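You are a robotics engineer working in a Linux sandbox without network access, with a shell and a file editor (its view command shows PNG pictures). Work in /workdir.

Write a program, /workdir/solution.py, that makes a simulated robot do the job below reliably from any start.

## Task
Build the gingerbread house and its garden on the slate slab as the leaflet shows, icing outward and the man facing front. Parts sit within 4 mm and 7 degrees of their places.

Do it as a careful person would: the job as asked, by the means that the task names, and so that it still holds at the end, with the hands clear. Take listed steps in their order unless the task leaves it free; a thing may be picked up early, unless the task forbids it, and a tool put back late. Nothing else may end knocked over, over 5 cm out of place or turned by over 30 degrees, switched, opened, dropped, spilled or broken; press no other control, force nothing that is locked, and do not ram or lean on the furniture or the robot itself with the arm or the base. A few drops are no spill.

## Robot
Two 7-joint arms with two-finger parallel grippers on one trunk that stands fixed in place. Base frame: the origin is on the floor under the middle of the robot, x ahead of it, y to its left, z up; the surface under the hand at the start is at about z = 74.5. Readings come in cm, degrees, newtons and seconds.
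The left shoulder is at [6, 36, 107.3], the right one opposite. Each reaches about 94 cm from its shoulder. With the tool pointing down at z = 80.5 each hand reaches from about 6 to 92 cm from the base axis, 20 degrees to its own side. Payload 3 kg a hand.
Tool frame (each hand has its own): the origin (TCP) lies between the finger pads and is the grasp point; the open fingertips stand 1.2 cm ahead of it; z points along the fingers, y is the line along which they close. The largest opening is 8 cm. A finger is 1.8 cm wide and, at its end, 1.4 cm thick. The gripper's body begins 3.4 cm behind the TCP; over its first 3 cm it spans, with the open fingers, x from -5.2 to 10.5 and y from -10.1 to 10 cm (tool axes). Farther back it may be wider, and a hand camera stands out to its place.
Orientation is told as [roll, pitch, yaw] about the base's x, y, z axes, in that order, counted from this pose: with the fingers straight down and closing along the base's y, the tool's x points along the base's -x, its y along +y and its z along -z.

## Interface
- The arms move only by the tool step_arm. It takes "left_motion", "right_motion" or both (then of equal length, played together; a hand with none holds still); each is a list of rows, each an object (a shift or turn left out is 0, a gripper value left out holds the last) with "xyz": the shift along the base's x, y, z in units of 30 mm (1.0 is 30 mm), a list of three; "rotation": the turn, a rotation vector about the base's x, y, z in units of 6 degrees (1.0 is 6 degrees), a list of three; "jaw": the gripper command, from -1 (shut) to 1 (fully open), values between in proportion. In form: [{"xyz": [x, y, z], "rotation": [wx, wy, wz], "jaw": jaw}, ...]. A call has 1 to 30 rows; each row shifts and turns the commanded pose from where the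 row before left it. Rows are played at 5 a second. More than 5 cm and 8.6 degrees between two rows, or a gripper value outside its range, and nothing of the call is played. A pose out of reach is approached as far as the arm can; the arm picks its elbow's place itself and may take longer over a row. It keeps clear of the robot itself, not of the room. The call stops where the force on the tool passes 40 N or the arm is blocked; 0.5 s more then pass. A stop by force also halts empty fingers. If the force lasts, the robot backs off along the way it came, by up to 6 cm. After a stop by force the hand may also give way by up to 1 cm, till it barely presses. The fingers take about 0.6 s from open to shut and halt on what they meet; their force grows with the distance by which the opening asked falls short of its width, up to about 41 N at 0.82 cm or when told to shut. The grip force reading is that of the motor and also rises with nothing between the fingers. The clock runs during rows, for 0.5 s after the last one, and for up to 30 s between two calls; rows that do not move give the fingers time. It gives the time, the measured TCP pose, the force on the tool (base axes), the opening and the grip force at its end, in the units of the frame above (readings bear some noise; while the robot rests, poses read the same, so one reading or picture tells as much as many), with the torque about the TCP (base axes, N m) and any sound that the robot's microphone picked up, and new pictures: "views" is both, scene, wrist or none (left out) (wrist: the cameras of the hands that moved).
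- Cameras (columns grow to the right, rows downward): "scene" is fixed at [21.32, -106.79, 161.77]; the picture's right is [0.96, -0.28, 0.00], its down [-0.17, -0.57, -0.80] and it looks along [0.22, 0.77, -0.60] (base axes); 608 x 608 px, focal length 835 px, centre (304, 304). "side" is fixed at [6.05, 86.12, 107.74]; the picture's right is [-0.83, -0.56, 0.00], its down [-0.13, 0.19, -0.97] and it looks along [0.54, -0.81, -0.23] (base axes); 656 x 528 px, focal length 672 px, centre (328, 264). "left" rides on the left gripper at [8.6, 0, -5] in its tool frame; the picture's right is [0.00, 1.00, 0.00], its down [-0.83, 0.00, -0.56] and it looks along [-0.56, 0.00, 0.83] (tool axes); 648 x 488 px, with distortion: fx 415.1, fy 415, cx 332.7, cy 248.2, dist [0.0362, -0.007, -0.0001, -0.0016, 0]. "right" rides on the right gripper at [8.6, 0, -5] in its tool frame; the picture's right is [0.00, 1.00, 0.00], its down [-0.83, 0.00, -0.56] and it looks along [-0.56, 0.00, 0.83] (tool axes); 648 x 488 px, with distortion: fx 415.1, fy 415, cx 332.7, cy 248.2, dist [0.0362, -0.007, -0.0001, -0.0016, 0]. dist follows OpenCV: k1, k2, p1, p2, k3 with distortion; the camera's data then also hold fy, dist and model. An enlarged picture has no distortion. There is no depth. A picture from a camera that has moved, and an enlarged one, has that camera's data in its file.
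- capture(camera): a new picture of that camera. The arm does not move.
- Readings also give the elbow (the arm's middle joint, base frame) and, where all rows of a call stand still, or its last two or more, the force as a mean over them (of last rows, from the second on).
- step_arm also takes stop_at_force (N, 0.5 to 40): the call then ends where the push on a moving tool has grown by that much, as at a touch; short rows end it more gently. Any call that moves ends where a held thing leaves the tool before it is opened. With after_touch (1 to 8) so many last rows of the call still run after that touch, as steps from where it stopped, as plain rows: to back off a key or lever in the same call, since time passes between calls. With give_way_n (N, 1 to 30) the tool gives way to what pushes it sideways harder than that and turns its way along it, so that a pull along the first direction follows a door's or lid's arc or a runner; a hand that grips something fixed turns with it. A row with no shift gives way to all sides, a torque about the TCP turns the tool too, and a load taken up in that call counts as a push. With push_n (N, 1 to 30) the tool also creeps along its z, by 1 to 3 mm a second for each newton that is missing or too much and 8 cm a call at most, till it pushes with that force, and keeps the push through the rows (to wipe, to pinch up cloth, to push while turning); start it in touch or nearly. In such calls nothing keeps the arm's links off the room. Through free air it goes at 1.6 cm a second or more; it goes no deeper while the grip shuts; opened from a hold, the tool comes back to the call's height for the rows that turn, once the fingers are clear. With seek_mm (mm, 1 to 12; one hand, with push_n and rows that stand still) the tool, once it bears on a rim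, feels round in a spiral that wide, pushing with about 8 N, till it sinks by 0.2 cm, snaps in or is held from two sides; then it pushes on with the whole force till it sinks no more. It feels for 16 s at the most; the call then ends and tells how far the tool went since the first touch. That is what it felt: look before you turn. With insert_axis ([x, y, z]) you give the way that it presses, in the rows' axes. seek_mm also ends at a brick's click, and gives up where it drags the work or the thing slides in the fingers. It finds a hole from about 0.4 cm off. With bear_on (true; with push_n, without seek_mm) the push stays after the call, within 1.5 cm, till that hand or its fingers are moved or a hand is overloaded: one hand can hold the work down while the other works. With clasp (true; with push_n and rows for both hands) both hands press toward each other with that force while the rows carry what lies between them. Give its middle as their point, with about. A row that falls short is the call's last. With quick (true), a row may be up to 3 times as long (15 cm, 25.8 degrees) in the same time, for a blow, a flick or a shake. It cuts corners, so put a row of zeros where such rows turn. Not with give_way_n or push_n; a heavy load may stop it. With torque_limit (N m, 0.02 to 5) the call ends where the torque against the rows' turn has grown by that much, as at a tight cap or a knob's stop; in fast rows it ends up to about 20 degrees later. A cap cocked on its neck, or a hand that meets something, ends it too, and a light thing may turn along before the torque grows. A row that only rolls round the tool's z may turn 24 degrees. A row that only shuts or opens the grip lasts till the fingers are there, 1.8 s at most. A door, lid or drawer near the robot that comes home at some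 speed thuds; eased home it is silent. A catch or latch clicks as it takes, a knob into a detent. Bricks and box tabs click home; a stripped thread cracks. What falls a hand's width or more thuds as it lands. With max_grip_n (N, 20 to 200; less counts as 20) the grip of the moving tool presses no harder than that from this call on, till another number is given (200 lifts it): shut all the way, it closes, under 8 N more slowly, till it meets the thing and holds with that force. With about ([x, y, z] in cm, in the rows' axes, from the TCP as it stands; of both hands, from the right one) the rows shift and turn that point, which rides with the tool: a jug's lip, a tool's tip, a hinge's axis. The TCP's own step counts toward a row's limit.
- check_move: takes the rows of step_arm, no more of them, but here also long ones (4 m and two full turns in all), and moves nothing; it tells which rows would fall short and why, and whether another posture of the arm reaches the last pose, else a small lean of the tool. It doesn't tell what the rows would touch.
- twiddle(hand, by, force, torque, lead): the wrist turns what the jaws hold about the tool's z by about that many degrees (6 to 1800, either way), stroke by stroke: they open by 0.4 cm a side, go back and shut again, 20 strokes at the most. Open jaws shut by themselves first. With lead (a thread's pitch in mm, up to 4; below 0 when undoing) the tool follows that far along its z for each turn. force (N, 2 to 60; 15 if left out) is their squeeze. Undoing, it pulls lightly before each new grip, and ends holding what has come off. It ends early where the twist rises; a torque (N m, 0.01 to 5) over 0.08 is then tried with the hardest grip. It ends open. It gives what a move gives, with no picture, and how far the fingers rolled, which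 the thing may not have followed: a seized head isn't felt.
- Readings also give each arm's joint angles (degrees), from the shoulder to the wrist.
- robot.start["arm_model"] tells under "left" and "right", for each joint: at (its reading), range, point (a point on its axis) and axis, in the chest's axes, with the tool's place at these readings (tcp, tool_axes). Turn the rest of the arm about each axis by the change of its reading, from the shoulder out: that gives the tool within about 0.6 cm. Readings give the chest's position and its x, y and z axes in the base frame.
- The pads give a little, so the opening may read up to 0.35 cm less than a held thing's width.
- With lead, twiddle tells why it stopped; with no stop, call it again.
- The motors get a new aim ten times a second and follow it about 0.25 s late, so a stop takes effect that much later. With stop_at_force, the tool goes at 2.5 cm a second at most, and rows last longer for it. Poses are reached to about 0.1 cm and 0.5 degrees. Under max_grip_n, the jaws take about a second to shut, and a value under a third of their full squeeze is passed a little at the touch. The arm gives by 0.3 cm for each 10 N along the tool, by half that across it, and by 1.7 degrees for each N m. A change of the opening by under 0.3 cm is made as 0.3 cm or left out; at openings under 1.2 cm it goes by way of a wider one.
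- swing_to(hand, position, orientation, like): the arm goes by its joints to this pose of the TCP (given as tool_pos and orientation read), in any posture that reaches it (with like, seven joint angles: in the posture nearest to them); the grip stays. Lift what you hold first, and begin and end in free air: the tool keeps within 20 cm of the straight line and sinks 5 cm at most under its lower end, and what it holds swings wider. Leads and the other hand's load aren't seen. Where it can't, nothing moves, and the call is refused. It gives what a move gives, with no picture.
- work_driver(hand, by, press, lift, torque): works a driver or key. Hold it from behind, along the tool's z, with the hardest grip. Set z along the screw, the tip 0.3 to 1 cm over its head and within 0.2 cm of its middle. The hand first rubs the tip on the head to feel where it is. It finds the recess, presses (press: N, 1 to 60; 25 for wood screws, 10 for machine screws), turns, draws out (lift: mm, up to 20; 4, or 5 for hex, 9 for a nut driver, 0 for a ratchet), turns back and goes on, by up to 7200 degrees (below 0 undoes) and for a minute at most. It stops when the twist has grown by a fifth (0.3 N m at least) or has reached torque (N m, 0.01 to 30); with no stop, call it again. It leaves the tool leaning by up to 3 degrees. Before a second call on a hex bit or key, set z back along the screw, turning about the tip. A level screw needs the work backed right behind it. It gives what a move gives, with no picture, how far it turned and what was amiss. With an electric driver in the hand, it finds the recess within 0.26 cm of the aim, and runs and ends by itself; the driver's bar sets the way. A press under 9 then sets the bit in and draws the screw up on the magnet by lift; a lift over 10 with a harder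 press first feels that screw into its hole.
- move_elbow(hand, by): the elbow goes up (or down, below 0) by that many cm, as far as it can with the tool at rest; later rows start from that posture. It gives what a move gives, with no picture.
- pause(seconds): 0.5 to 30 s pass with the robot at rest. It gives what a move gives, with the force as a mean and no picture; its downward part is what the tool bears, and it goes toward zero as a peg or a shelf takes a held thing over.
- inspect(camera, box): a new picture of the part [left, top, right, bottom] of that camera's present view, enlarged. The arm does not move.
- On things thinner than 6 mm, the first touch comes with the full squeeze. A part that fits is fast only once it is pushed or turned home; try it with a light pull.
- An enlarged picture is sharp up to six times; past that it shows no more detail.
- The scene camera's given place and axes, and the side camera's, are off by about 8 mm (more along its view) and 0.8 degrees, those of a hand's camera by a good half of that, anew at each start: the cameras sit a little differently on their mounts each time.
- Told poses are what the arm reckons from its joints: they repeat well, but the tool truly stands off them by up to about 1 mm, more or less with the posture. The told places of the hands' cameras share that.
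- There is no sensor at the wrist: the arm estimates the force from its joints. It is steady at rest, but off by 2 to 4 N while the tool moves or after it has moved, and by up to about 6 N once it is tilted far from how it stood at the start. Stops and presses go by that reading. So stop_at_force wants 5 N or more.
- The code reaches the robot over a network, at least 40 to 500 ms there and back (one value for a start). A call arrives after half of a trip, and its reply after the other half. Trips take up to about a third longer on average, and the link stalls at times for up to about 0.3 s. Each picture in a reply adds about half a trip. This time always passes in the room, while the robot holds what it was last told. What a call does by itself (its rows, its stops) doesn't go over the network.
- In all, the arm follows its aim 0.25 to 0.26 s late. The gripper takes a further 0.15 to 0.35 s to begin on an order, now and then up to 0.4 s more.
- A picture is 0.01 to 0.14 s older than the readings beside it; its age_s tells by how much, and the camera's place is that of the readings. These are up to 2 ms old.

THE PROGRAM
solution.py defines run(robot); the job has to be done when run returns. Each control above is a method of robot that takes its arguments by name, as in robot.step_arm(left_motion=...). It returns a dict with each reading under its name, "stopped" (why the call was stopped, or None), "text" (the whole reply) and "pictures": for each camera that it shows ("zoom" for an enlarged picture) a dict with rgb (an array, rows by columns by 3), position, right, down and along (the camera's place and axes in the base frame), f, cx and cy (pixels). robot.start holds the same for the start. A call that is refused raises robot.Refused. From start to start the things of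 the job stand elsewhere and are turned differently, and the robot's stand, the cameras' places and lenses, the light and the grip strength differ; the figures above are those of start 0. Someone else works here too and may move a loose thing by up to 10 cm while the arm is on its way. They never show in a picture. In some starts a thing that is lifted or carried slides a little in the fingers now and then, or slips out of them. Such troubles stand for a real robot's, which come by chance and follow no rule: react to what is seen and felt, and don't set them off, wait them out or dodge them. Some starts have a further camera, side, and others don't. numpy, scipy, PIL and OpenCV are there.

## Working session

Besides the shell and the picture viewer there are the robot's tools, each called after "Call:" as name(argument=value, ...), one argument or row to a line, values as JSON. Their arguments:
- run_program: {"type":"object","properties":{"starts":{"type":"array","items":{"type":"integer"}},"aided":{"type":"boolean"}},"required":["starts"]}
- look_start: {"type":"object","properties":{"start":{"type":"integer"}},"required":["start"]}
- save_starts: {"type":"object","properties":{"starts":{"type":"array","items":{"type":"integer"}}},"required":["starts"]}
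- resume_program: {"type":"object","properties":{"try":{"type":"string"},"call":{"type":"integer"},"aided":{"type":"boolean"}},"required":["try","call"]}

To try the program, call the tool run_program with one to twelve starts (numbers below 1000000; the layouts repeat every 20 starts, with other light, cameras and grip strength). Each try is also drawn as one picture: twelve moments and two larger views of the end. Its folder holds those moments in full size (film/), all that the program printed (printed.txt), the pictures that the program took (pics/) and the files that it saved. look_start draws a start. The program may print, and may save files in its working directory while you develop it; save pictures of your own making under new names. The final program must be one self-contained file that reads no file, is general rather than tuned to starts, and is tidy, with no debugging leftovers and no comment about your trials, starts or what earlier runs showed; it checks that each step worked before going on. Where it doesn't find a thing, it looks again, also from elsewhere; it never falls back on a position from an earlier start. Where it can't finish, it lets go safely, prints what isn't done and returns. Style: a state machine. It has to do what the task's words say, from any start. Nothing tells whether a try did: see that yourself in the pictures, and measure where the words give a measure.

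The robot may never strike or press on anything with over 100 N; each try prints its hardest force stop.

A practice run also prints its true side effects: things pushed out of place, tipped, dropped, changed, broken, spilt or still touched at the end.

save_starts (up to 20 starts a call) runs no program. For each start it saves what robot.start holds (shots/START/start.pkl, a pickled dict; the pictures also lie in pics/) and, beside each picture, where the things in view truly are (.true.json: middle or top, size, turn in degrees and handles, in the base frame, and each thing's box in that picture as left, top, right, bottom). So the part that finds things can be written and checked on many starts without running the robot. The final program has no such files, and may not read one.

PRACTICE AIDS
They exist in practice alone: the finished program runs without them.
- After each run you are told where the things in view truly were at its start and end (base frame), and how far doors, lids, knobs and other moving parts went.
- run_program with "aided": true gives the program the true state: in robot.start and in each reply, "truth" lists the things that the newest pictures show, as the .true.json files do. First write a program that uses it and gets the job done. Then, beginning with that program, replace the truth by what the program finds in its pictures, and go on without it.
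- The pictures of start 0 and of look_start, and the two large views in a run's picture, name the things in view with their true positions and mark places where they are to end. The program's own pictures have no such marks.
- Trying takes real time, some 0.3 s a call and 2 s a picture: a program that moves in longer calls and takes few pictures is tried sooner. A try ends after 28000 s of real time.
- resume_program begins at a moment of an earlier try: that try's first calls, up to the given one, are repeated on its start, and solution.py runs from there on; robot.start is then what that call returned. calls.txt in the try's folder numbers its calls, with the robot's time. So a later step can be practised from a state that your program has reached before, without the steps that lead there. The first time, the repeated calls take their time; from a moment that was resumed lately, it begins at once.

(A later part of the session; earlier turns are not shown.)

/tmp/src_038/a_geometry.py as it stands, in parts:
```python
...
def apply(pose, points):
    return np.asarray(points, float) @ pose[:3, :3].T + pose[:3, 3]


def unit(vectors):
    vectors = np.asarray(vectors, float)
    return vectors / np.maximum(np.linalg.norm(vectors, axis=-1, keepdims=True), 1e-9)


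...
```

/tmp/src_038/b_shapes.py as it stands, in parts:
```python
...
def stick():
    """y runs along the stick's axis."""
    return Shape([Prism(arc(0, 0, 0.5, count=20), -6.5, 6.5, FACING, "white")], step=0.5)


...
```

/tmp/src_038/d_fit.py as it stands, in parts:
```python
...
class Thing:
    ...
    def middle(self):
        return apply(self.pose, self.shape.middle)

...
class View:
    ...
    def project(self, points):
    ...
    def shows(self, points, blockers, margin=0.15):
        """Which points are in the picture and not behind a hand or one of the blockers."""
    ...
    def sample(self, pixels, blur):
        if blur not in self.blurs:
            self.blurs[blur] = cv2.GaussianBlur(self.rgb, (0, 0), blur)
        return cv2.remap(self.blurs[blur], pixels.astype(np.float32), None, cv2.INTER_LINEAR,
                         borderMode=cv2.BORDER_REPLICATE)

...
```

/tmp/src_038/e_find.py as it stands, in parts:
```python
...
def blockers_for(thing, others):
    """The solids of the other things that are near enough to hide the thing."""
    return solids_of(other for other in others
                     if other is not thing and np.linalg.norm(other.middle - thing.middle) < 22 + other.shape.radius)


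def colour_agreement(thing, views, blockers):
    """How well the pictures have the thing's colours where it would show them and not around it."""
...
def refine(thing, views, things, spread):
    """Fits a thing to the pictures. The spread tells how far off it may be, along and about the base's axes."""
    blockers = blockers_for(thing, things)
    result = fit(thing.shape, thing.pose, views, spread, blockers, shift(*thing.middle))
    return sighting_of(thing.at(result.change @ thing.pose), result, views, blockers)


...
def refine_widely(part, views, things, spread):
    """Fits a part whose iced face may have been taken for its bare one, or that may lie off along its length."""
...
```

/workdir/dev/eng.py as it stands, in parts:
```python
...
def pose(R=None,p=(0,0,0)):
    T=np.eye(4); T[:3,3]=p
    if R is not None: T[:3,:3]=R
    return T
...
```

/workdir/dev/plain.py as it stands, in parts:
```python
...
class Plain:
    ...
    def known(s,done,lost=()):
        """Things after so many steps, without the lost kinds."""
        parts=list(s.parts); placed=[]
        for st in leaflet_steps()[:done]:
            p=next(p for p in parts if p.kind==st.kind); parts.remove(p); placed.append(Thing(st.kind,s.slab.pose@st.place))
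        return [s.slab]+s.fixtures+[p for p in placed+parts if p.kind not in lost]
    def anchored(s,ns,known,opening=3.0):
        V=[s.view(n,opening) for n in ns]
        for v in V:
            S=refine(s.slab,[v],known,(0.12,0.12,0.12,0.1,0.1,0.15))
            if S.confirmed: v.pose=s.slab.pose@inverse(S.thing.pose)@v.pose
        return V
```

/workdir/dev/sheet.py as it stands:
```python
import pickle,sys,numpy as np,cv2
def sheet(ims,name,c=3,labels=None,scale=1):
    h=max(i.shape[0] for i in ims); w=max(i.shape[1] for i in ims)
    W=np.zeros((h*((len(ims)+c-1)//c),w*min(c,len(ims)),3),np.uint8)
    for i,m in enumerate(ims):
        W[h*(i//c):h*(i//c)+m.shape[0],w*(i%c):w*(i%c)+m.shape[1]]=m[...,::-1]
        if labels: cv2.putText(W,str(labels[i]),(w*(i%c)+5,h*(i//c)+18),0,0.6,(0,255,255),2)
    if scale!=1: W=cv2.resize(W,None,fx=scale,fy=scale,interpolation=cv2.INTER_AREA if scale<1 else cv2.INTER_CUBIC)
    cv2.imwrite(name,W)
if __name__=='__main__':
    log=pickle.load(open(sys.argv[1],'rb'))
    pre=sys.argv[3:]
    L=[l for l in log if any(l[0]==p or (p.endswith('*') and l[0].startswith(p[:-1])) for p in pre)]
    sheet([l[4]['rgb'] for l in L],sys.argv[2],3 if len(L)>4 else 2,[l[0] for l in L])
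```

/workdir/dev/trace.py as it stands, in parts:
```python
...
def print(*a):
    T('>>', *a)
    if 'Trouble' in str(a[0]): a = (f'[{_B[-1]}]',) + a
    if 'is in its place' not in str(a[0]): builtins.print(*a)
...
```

```bash
cd /workdir; sed -n 80,261p src/b_shapes.py; cat dev/tools.py
```

```text
        self.halo = halo[self.distance(halo) > 0.55]

        self.spots = {}
        for solid, spots in zip(solids, faces):
            for decoration in marks:
                distances = np.linalg.norm(spots[:, None, 0] - decoration.spots[:, 0], axis=2)
                spots = spots[distances.min(1) > min(decoration.radius, 0.4) + 0.2]
            self.add_spots(solid.colour, spots)
        for decoration in marks:
            self.add_spots(decoration.colour, decoration.spots)

    def add_spots(self, colour, spots):
        self.spots[colour] = np.concatenate([self.spots.get(colour, spots[:0]), spots])

    def with_bare_back(self):
        """Notes that the face behind the icing has none."""
        iced = np.concatenate([spots for colour, spots in self.spots.items() if colour in PALE])
        self.add_spots("bare", np.stack([iced[:, 0] - (THICKNESS + 0.08) * iced[:, 1], -iced[:, 1]], 1))
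        return self

    def distance(self, points):
        return np.min([solid.distance(points) for solid in self.solids], axis=0)


def biscuit(half, colour, marks):
    """A flat part: x runs along it, z up from its foot, and its front faces -y."""
    return Shape([Prism(mirrored(half), -THICKNESS / 2, THICKNESS / 2, FACING, colour)], marks)


def slot(x, mouth, end):
    """The outline of a slot with a chamfered mouth, from its left lip to its right lip."""
    throat = mouth + 0.35 * np.sign(end - mouth)
    return [(x - 0.62, mouth), (x - 0.42, throat), (x - 0.42, end),
            (x + 0.42, end), (x + 0.42, throat), (x + 0.62, mouth)]


def wall():
    half = [(6.2, 0), (6.2, 6)] + slot(4.5, 6, 2.95)[::-1]
    marks = window(-1.9, 3.1) + window(1.9, 3.1) + [zigzag(FRONT, 3.6, 5.3, 0.2, 1.2)]
    return biscuit(half, "brown", marks).with_bare_back()


def gable(with_door):
    door = [(0.7, 4.4), (1.4, 3.4), (1.4, 0)] if with_door else []
    ear = [(6.2, 6), (6.65, 6.536), (6.037, 7.05), (5.587, 6.514)]
    stairs = [(x + 0.803 * i, z - 0.675 * i) for i in range(7) for x, z in ((0.13, 10.52), (0.22, 9.87))][:-1]
    marks = window(0, 7.4)
    for side in (-1, 1):
        marks += [dot(colour, FRONT, 2.8 * side, z, 0.35) for colour, z in (("red", 2), ("green", 3.5), ("red", 5))]
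        marks.append(piping(FRONT, np.multiply(stairs, (side, 1))))
    if with_door:
        marks.append(piping(FRONT, mirrored([(1.7, 0.15), (1.7, 3.5), (0.92, 4.68)])))
    return biscuit(door + slot(4.5, 0, 3.05) + [(6.2, 0)] + ear + [(0, 11.2)], "brown", marks).with_bare_back()


def tree(tall):
    tiers = [(2.8, 0), (2.8, 0.9), (1.7, 2.7), (2.3, 2.7), (1.3, 4.6), (1.8, 4.6)]
    if tall:
        half = slot(0, 0, 3.25)[3:] + tiers + [(0.15, 8)]
    else:
        half = tiers + [(1.12, 6)] + slot(0, 6, 3.15)[:2:-1]
    marks = [dot("red" if tall else "white", face, side * x, z, 0.22)
             for face in (FRONT, BACK) for side in (-1, 1) for x, z in ((1.8, 1.37), (1.3, 3.28), (1.0, 4.98))]
    return biscuit(half, "green", marks)


def man():
    half = [(0, 1.2), (0.6, 0), (1.9, 0), (1.9, 0.5), (1.0, 2.3), (1.0, 3.3)]
    half += arc(1.79, 3.95, 0.65, -90, 90, 7) + arc(0, 5.5, 1.1, -55, 90, 9)
    marks = [dot("red", FRONT, 0, z, 0.24) for z in (2.33, 3.13, 3.93)]
    for side in (-1, 1):
        marks += [dot("white", FRONT, side * 0.4, 5.85, 0.16), piping(FRONT, [(side * 1.8, 3.4), (side * 1.8, 4.45)])]
    return biscuit(half, "brown", marks).with_bare_back()


def fence():
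    half = [(3.2, 0), (3.2, 2.6), (2.4, 3.4), (1.6, 2.6), (0.8, 3.4), (0, 2.6)]
    marks = [piping(face, [(x, 1.0), (x, 2.78)], 0.19) for face in (FRONT, BACK) for x in (-2.4, -0.8, 0.8, 2.4)]
    return biscuit(half, "brown", marks)


def roof():
    """x runs down the slope, y along the ridge and z out from the underside."""
    top = shift(z=THICKNESS)
    marks = [dot("green", top, 0, y, 0.5) for y in (-5, -2.7, 2.7, 5)]
    marks += [zigzag(top @ turn("z", 90), 6, y, 0.3 * np.sign(y), 1.5) for y in (-2.8, -1.5, 1.5, 2.8)]
    return Shape([Prism(rectangle(-3.6, 3.6, -6.5, 6.5), 0, THICKNESS, colour="brown"),
                  Prism(arc(0, 0, 0.88), THICKNESS, THICKNESS + 1.35, colour="red")], marks).with_bare_back()


def stick():
    """y runs along the stick's axis."""
    return Shape([Prism(arc(0, 0, 0.5, count=20), -6.5, 6.5, FACING, "white")], step=0.5)


def clips(place, start, end):
    """The pair of U-shaped clips that holds a part's foot."""
    def profile(inner):
        return [(inner, 0), (inner + 0.5, 0), (inner + 0.5, 0.71), (inner + 0.42, CLIP_HEIGHT),
                (inner + 0.22, CLIP_HEIGHT), (inner, 0.5)]

    bars = []
    for flip in (0, 180):
        half = place @ turn("z", flip)
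        bars.append(Prism(profile(end + 0.08), -0.4, 0.4, half @ FACING, "white"))
        for low, high in ((start + 0.03, end + 0.48), (-end - 0.48, -start - 0.03)):
            bars.append(Prism(profile(0.4), low, high, half @ turn("z", 90) @ FACING, "white"))
    return bars


# Places in the slab's frame: x to the right, y to the back, z up from its top.
SIDES = {"left": -1, "right": 1}
WALL_PLACES = {name: shift(4.5 * side, 2.5) @ turn("z", 90 * side) for name, side in SIDES.items()}
TREE_PLACES = {name: shift(11.3 * side, 4) for name, side in SIDES.items()}
ROOF_PLACES = {name: shift(y=2.5) @ turn("z", 90 - 90 * side) @ shift(2.829, 0, 8.828) @ turn("y", PITCH)
               for name, side in SIDES.items()}
MAN_PLACE, FENCE_PLACE, STICK_PLACE = shift(-8.5, -7), shift(8.5, -7), shift(0, 2.5, 11.84)


def slab():
    solids = [Prism(rectangle(-15.5, 15.5, -10.5, 10.5), -SLAB_THICKNESS, 0, colour="grey")]
    for side in SIDES:
        solids += clips(WALL_PLACES[side], 5.2, 6.2) + clips(TREE_PLACES[side], 1.2, 2.8)
    solids += clips(MAN_PLACE, 0.6, 1.9) + clips(FENCE_PLACE, 1.6, 3.2)
    return Shape(solids, [dot("yellow", np.eye(4), 0, y, 0.79, 0.03) for y in (-4.5, -6.6, -8.7)], step=0.4)


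def leaflet():
    """The sheet that leans back from the robot; x runs back from its foot."""
    leaning = shift(z=0.4) @ turn("y", 30) @ FACING
    return Shape([Prism(rectangle(-0.3, 0, 0, 30), -21, 21, leaning, "paper")], step=1.2)


def leaflet_zone():
    """The room that is kept clear till the leaflet has been found, from the slab's middle."""
    side_view = [(20, -SLAB_THICKNESS), (55, -SLAB_THICKNESS), (50, 26), (33, 26)]
    return Shape([Prism(side_view, -26, 30, FACING, "grey")], step=1.2)


def board(layout):
    """A board with the rails in which the flat parts stand and the posts on which the stick lies."""
    solids = [Prism(rectangle(-12, 12, -15, 15), -BOARD_THICKNESS, 0)]
    for kind, x, y in layout:
        if kind == "stick":
            solids += [Prism(rectangle(end - 0.4, end + 0.4, -0.9, 0.9), 0, 1.0, shift(x, y)) for end in (-4.5, 4.5)]
        else:
            half = min(PLATES[kind].box[1, 0], 6.2) - 0.7
            solids += [Prism(rectangle(-half, half, side, side + 0.4), 0, 0.8, shift(x, y)) for side in (-0.8, 0.4)]
    return Shape(solids, step=0.5)


PLATES = {"wall": wall(), "door gable": gable(True), "plain gable": gable(False), "short tree": tree(False),
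          "tall tree": tree(True), "man": man(), "fence": fence()}
BOARDS = {"first board": [("wall", 4, -11.5), ("wall", 4, -4.5), ("door gable", 4, 3), ("plain gable", 4, 11),
                          ("short tree", -7.5, -11.5), ("short tree", -7.5, -4.5),
                          ("tall tree", -7.5, 3), ("tall tree", -7.5, 11)],
          "second board": [("man", -6, 11), ("fence", 4, 11), ("stick", -1, 4.5)]}
SUPPORTS = ["slab", *BOARDS]
SHAPES = {"slab": slab(), "leaflet": leaflet(), "leaflet zone": leaflet_zone(), "roof": roof(), "stick": stick(),
          **PLATES, **{kind: board(layout) for kind, layout in BOARDS.items()}}


@lru_cache(maxsize=None)
def finger_solids(opening):
    """The two fingers in the tool's frame: first their ends, then their shanks."""
    y = opening / 2
    end = mirrored([(0.89, -0.65), (0.89, 0.9), (0.5, 1.2)])
    shank = [(y + 1.5, -0.6), (y + 2.65, -2.5), (y + 2.65, -3.5), (y + 1.2, -3.5), (y + 1.2, -2.3), (y + 0.6, -0.6)]
    return ([Prism(end, y, y + 1.45, turn("z", side) @ FACING) for side in (0, 180)]
            + [Prism(shank, -0.95, 0.95, turn("z", side) @ FACING) for side in (90, -90)])


HAND_BODY = [Prism(mirrored([(3.2, -12), (2.5, -6), (1.9, -3.4)]), -10.3, 10.3, FACING),
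             Prism(rectangle(-5.3, -2.5, -8.4, -4.3), -1.8, 1.8, FACING),
             Prism([(7.4, -6.2), (9.6, -4.6), (11.3, -7.1), (9.2, -8.6), (2.8, -10.1), (2.8, -8.8)],
                   -1.5, 1.5, FACING),
             Prism(arc(0, 0, 5.5, count=12), -30, -11)]


@lru_cache(maxsize=None)
def hand_skin(opening):
    return np.r_[Shape(HAND_BODY, step=0.8).skin, Shape(finger_solids(opening)).skin]
from lib import *
import time
NAMES={'slate slab':'slab','gingerbread wall':'wall','gingerbread door gable':'door gable','gingerbread plain gable':'plain gable','short biscuit tree':'short tree','tall biscuit tree':'tall tree','gingerbread roof':'roof','gingerbread man':'man','chocolate biscuit fence':'fence','candy stick':'stick'}
def true_things(truth):
    out=[]
    for t in truth:
        k=NAMES.get(t['name'])
        if not k: continue
        z={'slab':75.9,'stick':t['centre'][2]}.get(k,75.3)
        out.append(Thing(k,shift(*t['centre'][:2],z)@turn('z',t['yaw']+(90 if k=='stick' else 0)*0)))
    return out
class FakeArm(Arm):
    def __init__(s,pose,opening,mount=np.eye(4)): s.pose,s.opening,s.mount=pose,opening,mount
def view_of(l,mount=np.eye(4),cast=np.array([.08,.07])):
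    arms={s:FakeArm(l['poses'][s],l['openings'][s],mount) for s in l['poses']}
    own=arms[l['side']]
    hands=[(s,own.pose) for s in finger_solids(round(own.opening,2))]+[x for s,a in arms.items() if a is not own for x in a.solids()]
    return View(l['pic'],own.camera_pose(l['pic']),hands,cast)
def overlay(view,things,k=1,others=True):
    im=cv2.resize(view.rgb.astype('u1'),None,fx=k,fy=k,interpolation=cv2.INTER_CUBIC)
    for t in things:
        bl=[s for o in things if o is not t and o.kind!='slab' for s in o.solids()] if others else []
        c,o,_=visible_edges(t.shape,t.pose,view,bl)
        for p,oo in zip((view.project(apply(t.pose,t.shape.edges[c,0]))+.5)*k-.5,o):
            cv2.circle(im,tuple(np.round(p*16).astype(int)),14 if k<2 else 20,(0,255,255) if oo else (255,0,255),-1,cv2.LINE_AA,4)
    return im
def crop(im,view,thing,k=1,pad=15):
    p=view.project(apply(thing.pose,thing.shape.skin))*k
    a=np.maximum(p.min(0)-pad,0).astype(int); b=(p.max(0)+pad).astype(int)
    return im[a[1]:b[1],a[0]:b[0]]
def old_log(path):
    out={}
    for l in pickle.load(open(path,'rb')):
        def P(p,R): T=np.eye(4); T[:3,:3]=R; T[:3,3]=p; return T
        o='left' if l[1]=='right' else 'right'
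        d=dict(tag=l[0],side=l[1],pic=l[4],poses={l[1]:P(l[2],l[3])},openings={l[1]:8.0})
        if len(l)>5: d['poses'][o]=P(l[5],l[6]); d['openings']={'left':l[7],'right':l[8]}
        out[l[0]]=d
    return out
def start_data(i):
    s=pickle.load(open(f'/workdir/shots/{i}/start.pkl','rb')); T={}
    for f in sorted(glob.glob(f'/workdir/shots/{i}/pics/*.true.json')):
        for t in json.load(open(f))['things']: T.setdefault((t['name'],tuple(t['centre'])),t)
    class R: start=s
    arms={k:Arm(R,k) for k in SIDES}
    L=[dict(tag='start',side=k,pic=s['pictures'][k],poses={k:a.pose for k,a in arms.items()},openings={k:8.0 for k in arms}) for k in arms]
    return s,list(T.values()),L
PAL={'brown':(200,100,20),'green':(0,220,0),'red':(255,0,0),'yellow':(255,255,0),'grey':(80,80,120),'white':(255,255,255)}
def classes(v):
    im=np.zeros(v.rgb.shape)
    for k in('grey','brown','green','yellow','red','white'):
        a=v.colours[k][...,None]; im=im*(1-a)+a*PAL[k]
    return im.astype('u1')
class Try:
    def __init__(s,name):
        s.dir=glob.glob(f'/workdir/runs/{name}*')[0]; s.log=pickle.load(open(s.dir+'/log.pkl','rb'))
        s.files=[f for f in sorted(glob.glob(s.dir+'/pics/*.png'),key=lambda f:int(f.split('/')[-1].split('_')[0])) if not f.split('/')[-1].startswith('000_')]
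        s.files=s.files[len(s.files)-len(s.log['views']):]
    def view(s,i,pose=None):
        d=s.log['views'][i]; rgb=cv2.imread(s.files[i])[...,::-1]
        pic=dict(rgb=rgb,f=d['focal'][0],fy=d['focal'][1],cx=d['centre'][0]+.5,cy=d['centre'][1]+.5,dist=d['dist'])
        o='left' if d['side']=='right' else 'right'
        hands=[(x,d['poses'][d['side']]) for x in finger_solids(round(d['openings'][d['side']],2))]+FakeArm(d['poses'][o],d['openings'][o]).solids()
        v=View(pic,d['pose'] if pose is None else pose,hands,d['cast']); v.index=i; return v
    def fit(s,n):
        f=s.log['fits'][n]; return f,[s.view(i,p) for i,p in f['views']],[Thing(k,p) for k,p in f['others']]
    def show(s,n,k=1):
        f,V,O=s.fit(n); T=[Thing(f['kind'],f['result'])] if 'kind' in f else [Thing(*x) for x in f['found']]
        ims=[]
        for v in V:
            im=cv2.resize(v.rgb.astype('u1'),None,fx=k,fy=k,interpolation=cv2.INTER_CUBIC)
            for t in T:
                c,o,_=visible_edges(t.shape,t.pose,v,blockers_for(t,O))
                for p,oo in zip((v.project(apply(t.pose,t.shape.edges[c,0]))+.5)*k-.5,o):
                    cv2.circle(im,tuple(np.round(p*16).astype(int)),16,(0,255,255) if oo else (255,0,255),-1,cv2.LINE_AA,4)
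            ims.append(im)
        return ims
    def builder(s,call,name):
        st=pickle.load(open(f"/workdir/shots/{int(s.dir.split('start')[-1].split('_')[0])%20}/start.pkl",'rb'))
        class R: start=st
        B=Builder(R); S=[x for x in s.log['states'] if x['call']==call and x['name']==name][0]
        B.slab=Thing('slab',S['slab']); B.parts=[Thing(*x) for x in S['parts']]; B.fixtures=[Thing(*x) for x in S['fixtures'] if 'rails' not in x[0]]
        if len(B.fixtures)==1:
            k=[i for i,f in enumerate(s.log['fits']) if len(f.get('kinds',[]))==13][0]; f=s.log['fits'][k]
            B.fixtures+=[board_under(b,[Thing(*x) for x in f['found']],[]) for b in BOARDS]
        v=[d for d in s.log['views'] if d['call']<=call][-1]
        for a,d in zip(B.arms,S['arms']):
            a.mount,a.cast,a.aim=d['mount'],d['cast'],d['aim']; a.pose=d.get('pose',a.aim)
            a.joints=d['joints'] if 'joints' in d else a.chain.follow(a.aim,v['joints'][a.side]); a.opening=d.get('opening',v['openings'][a.side])
            if d.get('held') is not None: a.held=B.parts[d['held']]; a.in_hand=d['in_hand']
        B.step=B.steps[S['step']] if S.get('step') is not None else next((x for x in B.steps if not B.placed(x)),None)
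        if S.get('part') is not None: B.part=B.parts[S['part']]
        return B
def arms_of(start):
    st=pickle.load(open(f"/workdir/shots/{start%20}/start.pkl",'rb'))
    class R: start=st
    return [Arm(R,k) for k in SIDES]
def planner_of(R,n):
    p=R.log['plans'][n]
    return Planner(arms_of(int(R.dir.split('start')[-1].split('_')[0])),Thing(*p['part']),p['goal'],p['rise'],[Thing(*x) for x in p['others']],[])
```

```bash
cd /workdir; export PYTHONPATH=dev:/tmp:$PYTHONPATH; cat dev/lib.py | head -30; ls runs | tr '\n' ' '; ls /tmp/plain_*.pkl | wc -l
cat > /tmp/st.py <<'E'
from plain import *
def stripes(stick, views, blockers, thr=0.4):
    points, axis = apply(stick.pose, np.outer(np.arange(-6.5, 6.5, 0.05), (0, 1, 0))), stick.pose[:3, 1]
    out, pitch = [], np.ones((1, 31))
    for view in views:
        sight = unit(view.eye - points)
        front = points + 0.5 * unit(sight - np.outer(sight @ axis, axis))
        pixels = view.project(front)
        detail = np.minimum(np.linalg.norm(np.gradient(pixels, axis=0), axis=1), 1)
        shown = (detail > thr) & view.shows(front + 0.3 * sight, blockers, 0.0)
        redness = -np.diff(np.log(view.sample(pixels[None], 0.6) + 6))[..., 0] - np.float32(view.cast[0])
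        ground = cv2.morphologyEx(redness, cv2.MORPH_OPEN, np.ones((1, 15)))
        s=cv2.dilate(np.uint8((redness - ground > 0.08 * detail) & (ground < 0.25)), pitch)[0]
        j=cv2.erode(np.uint8([shown]), pitch)[0] > 0
        out.append((int(j.sum()), int(s[j].sum()), round(float(np.median(detail)),2)))
    return out
E
cat > /tmp/t3.py <<'E'
from st import *
for f in sorted(glob.glob('/tmp/plain_*.pkl')):
    R=Plain(f[11:-4]); V=[R.view(n,8) for n in R.survey]; K=[R.slab]+R.fixtures+R.parts
    p=next((p for p in R.parts if p.kind=='stick'),None)
    if not p: print(R.name,'no stick'); continue
    S=refine(p,V,K,(.3,.3,.2,1,1,2)); b=blockers_for(p,K)
    print(R.name,p.middle.round(0),'agr %.2f seen %.0f col %.2f'%(S.agreement,S.seen,colour_agreement(S.thing,V,b)),[x for x in stripes(S.thing,V,b,0.25) if x[0]])
E
python3 /tmp/t3.py
```

```text
import glob,sys,pickle,json
sys.path.insert(0,'/workdir/dev')
from sheet import sheet
for _f in sorted(glob.glob('/workdir/src/*.py')): exec(compile(open(_f).read(),_f,'exec'))
np.set_printoptions(precision=2,suppress=True,linewidth=160)
def untwist(pose):
    return np.r_[pose[:3, 3], Rotation.from_matrix(pose[:3, :3]).as_rotvec(degrees=True)]


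002_start0 003_start0 004_start0 005_start0 006_start0 007_start1 007_start7 008_start0 009_start0 009_start1 010_start2 010_start3 010_start4 010_start5 010_start6 010_start7 011_start2 011_start3 011_start4 011_start5 012_start10 012_start11 012_start12 012_start13 012_start14 012_start15 012_start16 012_start17 012_start18 012_start19 012_start8 012_start9 013_start13 014_start11 014_start13 014_start14 014_start16 014_start17 014_start18 014_start19 014_start21 014_start22 014_start23 014_start24 014_start27 015_start27 016_start14 016_start16 016_start20 016_start23 016_start24 016_start25 016_start26 016_start27 016_start28 016_start29 016_start30 016_start31 017_start23 018_start16 018_start20 018_start24 018_start26 018_start28 018_start29 019_start0 019_start1 019_start10 019_start11 019_start2 019_start3 019_start4 019_start5 019_start6 019_start7 019_start8 019_start9 020_start32 020_start33 020_start34 020_start35 020_start36 020_start37 020_start38 020_start39 020_start40 020_start41 020_start42 020_start43 021_start37 022_start37 023_start17 024_start52 024_start55 024_start56 024_start58 025_start104 025_start105 025_start106 025_start107 025_start108 025_start109 025_start110 025_start111 025_start113 025_start114 025_start117 025_start119 026_start114 027_start107 027_start110 027_start114 028_start200 028_start201 028_start202 028_start203 028_start205 028_start210 028_start212 028_start214 028_start215 028_start216 028_start217 028_start218 030_start203 031_start212 031_start214 032_start202 033_start201 034_start203 034_start212 034_start214 034_start304 034_start306 034_start307 034_start308 034_start309 034_start311 034_start313 034_start319 034_start323 035_start400 035_start401 035_start402 035_start405 035_start407 035_start410 035_start412 035_start414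 035_start415 035_start416 035_start417 035_start418 036_start407 037_start414 038_start503 038_start504 038_start506 038_start508 038_start509 038_start511 038_start513 038_start519 038_start520 038_start527 038_start534 038_start536 36
034_start203 [ 49. -32.  77.] agr 0.65 seen 245 col 0.93 [(260, 260, 0.42), (260, 250, 0.46)]
034_start212 [ 66. -36.  76.] agr 0.49 seen 224 col 0.90 [(260, 260, 0.43), (260, 260, 0.41)]
034_start214 no stick
034_start304 [ 52. -23.  77.] agr 0.67 seen 245 col 0.92 [(260, 260, 0.43), (260, 260, 0.47)]
034_start306 [ 57. -28.  76.] agr 0.51 seen 234 col 0.87 [(260, 249, 0.47), (260, 254, 0.45)]
034_start307 [ 47. -38.  77.] agr 0.51 seen 246 col 0.89 [(260, 201, 0.43), (260, 146, 0.45)]
034_start308 [ 54. -39.  77.] agr 0.46 seen 244 col 0.88 [(260, 230, 0.5), (260, 243, 0.46)]
034_start309 [ 56. -30.  77.] agr 0.40 seen 244 col 0.83 [(260, 225, 0.43), (260, 223, 0.44)]
034_start311 [ 62. -33.  77.] agr 0.67 seen 241 col 0.93 [(260, 260, 0.48), (260, 260, 0.44)]
034_start313 [ 62. -37.  77.] agr 0.68 seen 242 col 0.95 [(260, 260, 0.46), (260, 260, 0.45)]
034_start319 [ 57. -42.  77.] agr 0.65 seen 243 col 0.92 [(260, 260, 0.46), (260, 260, 0.47)]
034_start323 [ 49. -32.  77.] agr 0.70 seen 246 col 0.94 [(260, 260, 0.41), (260, 260, 0.45)]
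035_start400 [ 57. -27.  77.] agr 0.53 seen 240 col 0.89 [(260, 248, 0.47), (260, 260, 0.44)]
035_start401 [ 62. -42.  77.] agr 0.55 seen 229 col 0.90 [(260, 260, 0.42), (260, 260, 0.44)]
035_start402 [ 56. -38.  77.] agr 0.70 seen 245 col 0.94 [(260, 260, 0.43), (260, 260, 0.47)]
035_start405 [ 52. -37.  77.] agr 0.66 seen 245 col 0.92 [(260, 258, 0.43), (260, 260, 0.46)]
035_start407 [ 47. -38.  77.] agr 0.70 seen 246 col 0.94 [(260, 260, 0.43), (260, 260, 0.45)]
035_start410 [ 56. -36.  77.] agr 0.68 seen 242 col 0.94 [(260, 260, 0.44), (260, 260, 0.43)]
035_start412 [ 65. -36.  77.] agr 0.55 seen 242 col 0.91 [(260, 260, 0.44), (260, 260, 0.42)]
035_start414 [ 47. -34.  77.] agr 0.74 seen 228 col 0.95 [(260, 260, 0.42), (260, 260, 0.45)]
035_start415 [ 62. -42.  76.] agr 0.55 seen 227 col 0.90 [(260, 260, 0.43), (260, 252, 0.43)]
035_start416 [ 46. -45.  77.] agr 0.66 seen 244 col 0.91 [(260, 260, 0.45), (260, 260, 0.49)]
035_start417 [ 51. -37.  77.] agr 0.68 seen 244 col 0.93 [(260, 259, 0.44), (260, 228, 0.49)]
035_start418 [ 54. -39.  77.] agr 0.66 seen 244 col 0.94 [(260, 260, 0.57), (260, 259, 0.49)]
038_start503 [ 49. -32.  77.] agr 0.65 seen 246 col 0.94 [(260, 260, 0.41), (260, 260, 0.45)]
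038_start504 [ 52. -23.  77.] agr 0.65 seen 245 col 0.93 [(260, 260, 0.43), (260, 260, 0.47)]
038_start506 [ 57. -28.  77.] agr 0.65 seen 238 col 0.92 [(260, 260, 0.48), (260, 260, 0.46)]
038_start508 [ 54. -37.  77.] agr 0.63 seen 244 col 0.92 [(260, 249, 0.5), (260, 259, 0.45)]
038_start509 [ 57. -28.  77.] agr 0.46 seen 244 col 0.82 [(260, 260, 0.43), (260, 260, 0.44)]
038_start511 [ 61. -33.  77.] agr 0.63 seen 244 col 0.93 [(260, 260, 0.49), (260, 260, 0.45)]
038_start513 [ 62. -37.  76.] agr 0.58 seen 234 col 0.93 [(260, 260, 0.46), (260, 260, 0.45)]
038_start519 [ 57. -42.  76.] agr 0.76 seen 236 col 0.95 [(260, 260, 0.46), (260, 260, 0.46)]
038_start520 [ 57. -27.  76.] agr 0.53 seen 233 col 0.88 [(260, 260, 0.46), (260, 260, 0.44)]
038_start527 [ 47. -39.  77.] agr 0.61 seen 245 col 0.92 [(260, 260, 0.43), (260, 260, 0.44)]
038_start534 [ 47. -32.  77.] agr 0.47 seen 246 col 0.89 [(260, 223, 0.4), (260, 221, 0.45)]
038_start536 [ 46. -45.  77.] agr 0.74 seen 244 col 0.96 [(260, 251, 0.43), (260, 260, 0.47)]
```

```bash
cd /workdir; export PYTHONPATH=dev:/tmp:$PYTHONPATH
cat > /tmp/t4.py <<'E'
from st import *
rows=[]
for f in sorted(glob.glob('/tmp/plain_*.pkl')):
    R=Plain(f[11:-4])
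    if R.name in('034_start307','038_start513','038_start519','034_start214'): continue
    K=R.known(13); V=R.anchored(R.order[-4:],K,3.0)
    p=next(p for p in K if p.kind=='stick')
    S=refine_widely(p,V,K,(.3,.3,.2,2,2,2)); b=blockers_for(p,K)
    x=stripes(S.thing,V,b,0.15); rows+=x
    print(R.name,'agr %.2f seen %.0f col %.2f'%(S.agreement,S.seen,colour_agreement(S.thing,V,b)),x)
rows=np.array(rows)
for lo in (0.15,0.2,0.25,0.3,0.35,0.4,0.5,0.6):
    m=(rows[:,2]>=lo)&(rows[:,2]<lo+0.05+0.05*(lo>.39))&(rows[:,0]>0)
    if m.any(): print(lo,m.sum(),rows[m,1].sum()/rows[m,0].sum())
E
python3 /tmp/t4.py
```

```text
034_start203 agr 0.68 seen 492 col 0.84 [(260, 256, 0.44), (260, 260, 0.66), (260, 260, 0.67), (260, 260, 0.58)]
034_start212 agr 0.56 seen 496 col 0.78 [(260, 260, 0.42), (260, 249, 0.64), (260, 250, 0.59), (260, 254, 0.54)]
034_start304 agr 0.70 seen 497 col 0.83 [(260, 260, 0.64), (260, 260, 0.68), (260, 260, 0.57), (260, 255, 0.53)]
034_start306 agr 0.65 seen 495 col 0.83 [(260, 257, 0.43), (260, 259, 0.62), (260, 260, 0.65), (260, 251, 0.57)]
034_start308 agr 0.64 seen 496 col 0.82 [(260, 219, 0.42), (260, 248, 0.65), (260, 251, 0.61), (260, 249, 0.55)]
034_start309 agr 0.72 seen 486 col 0.84 [(260, 259, 0.58), (260, 247, 0.65), (260, 260, 0.53), (260, 255, 0.51)]
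034_start311 agr 0.68 seen 498 col 0.84 [(260, 256, 0.42), (260, 260, 0.64), (260, 252, 0.59), (260, 260, 0.54)]
034_start313 agr 0.63 seen 494 col 0.81 [(260, 255, 0.43), (260, 260, 0.64), (260, 251, 0.61), (260, 260, 0.56)]
034_start319 agr 0.63 seen 498 col 0.82 [(260, 259, 0.43), (260, 259, 0.66), (260, 251, 0.61), (260, 252, 0.55)]
034_start323 agr 0.68 seen 491 col 0.86 [(260, 255, 0.43), (260, 260, 0.65), (260, 251, 0.65), (260, 260, 0.57)]
035_start400 agr 0.65 seen 493 col 0.82 [(260, 258, 0.62), (260, 260, 0.63), (260, 260, 0.57), (260, 182, 0.51)]
035_start401 agr 0.63 seen 493 col 0.85 [(260, 256, 0.43), (260, 260, 0.65), (260, 260, 0.67), (260, 249, 0.6)]
035_start402 agr 0.66 seen 492 col 0.87 [(260, 255, 0.44), (260, 260, 0.67), (260, 246, 0.7), (260, 260, 0.61)]
035_start405 agr 0.63 seen 429 col 0.84 [(260, 257, 0.43), (260, 250, 0.64), (260, 260, 0.61), (260, 251, 0.55)]
035_start407 agr 0.66 seen 491 col 0.86 [(260, 256, 0.43), (260, 260, 0.65), (260, 249, 0.65), (260, 250, 0.57)]
035_start410 agr 0.74 seen 336 col 0.87 [(260, 251, 0.43), (260, 260, 0.62), (260, 260, 0.63), (260, 260, 0.59)]
035_start412 agr 0.66 seen 496 col 0.82 [(260, 255, 0.43), (260, 260, 0.65), (260, 251, 0.6), (260, 260, 0.56)]
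035_start414 agr 0.66 seen 438 col 0.83 [(260, 260, 0.63), (260, 251, 0.64), (260, 260, 0.58), (260, 259, 0.51)]
035_start415 agr 0.64 seen 491 col 0.84 [(260, 256, 0.43), (260, 260, 0.65), (260, 250, 0.67), (260, 249, 0.57)]
035_start416 agr 0.67 seen 494 col 0.84 [(260, 250, 0.44), (260, 260, 0.66), (260, 260, 0.65), (260, 252, 0.56)]
035_start417 agr 0.69 seen 435 col 0.82 [(260, 257, 0.43), (260, 259, 0.65), (260, 251, 0.6), (260, 260, 0.53)]
035_start418 agr 0.67 seen 478 col 0.83 [(260, 258, 0.44), (260, 260, 0.65), (260, 251, 0.57), (260, 250, 0.51)]
038_start503 agr 0.66 seen 490 col 0.84 [(260, 255, 0.42), (260, 260, 0.64), (260, 250, 0.65), (260, 260, 0.56)]
038_start504 agr 0.63 seen 438 col 0.81 [(260, 259, 0.62), (260, 260, 0.67), (260, 260, 0.56), (260, 255, 0.52)]
038_start506 agr 0.65 seen 477 col 0.81 [(260, 258, 0.44), (260, 260, 0.62), (260, 260, 0.66), (241, 233, 0.57)]
038_start508 agr 0.65 seen 496 col 0.82 [(260, 258, 0.43), (260, 250, 0.66), (260, 260, 0.62), (260, 252, 0.57)]
038_start509 agr 0.69 seen 458 col 0.82 [(260, 259, 0.59), (260, 260, 0.66), (260, 260, 0.53), (260, 254, 0.52)]
038_start511 agr 0.67 seen 498 col 0.82 [(260, 251, 0.43), (260, 260, 0.66), (260, 260, 0.59), (260, 251, 0.54)]
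038_start520 agr 0.64 seen 479 col 0.83 [(260, 260, 0.64), (260, 226, 0.65), (260, 260, 0.59), (260, 255, 0.52)]
038_start527 agr 0.64 seen 491 col 0.83 [(260, 259, 0.42), (260, 250, 0.64), (260, 260, 0.64), (260, 253, 0.56)]
038_start534 agr 0.67 seen 496 col 0.81 [(260, 251, 0.62), (260, 260, 0.65), (260, 260, 0.57), (260, 257, 0.51)]
038_start536 agr 0.69 seen 494 col 0.86 [(260, 258, 0.42), (260, 250, 0.63), (260, 260, 0.62), (260, 250, 0.53)]
0.4 24 0.9786858974358974
0.5 47 0.9762314564379969
0.6 60 0.9843589743589743
```

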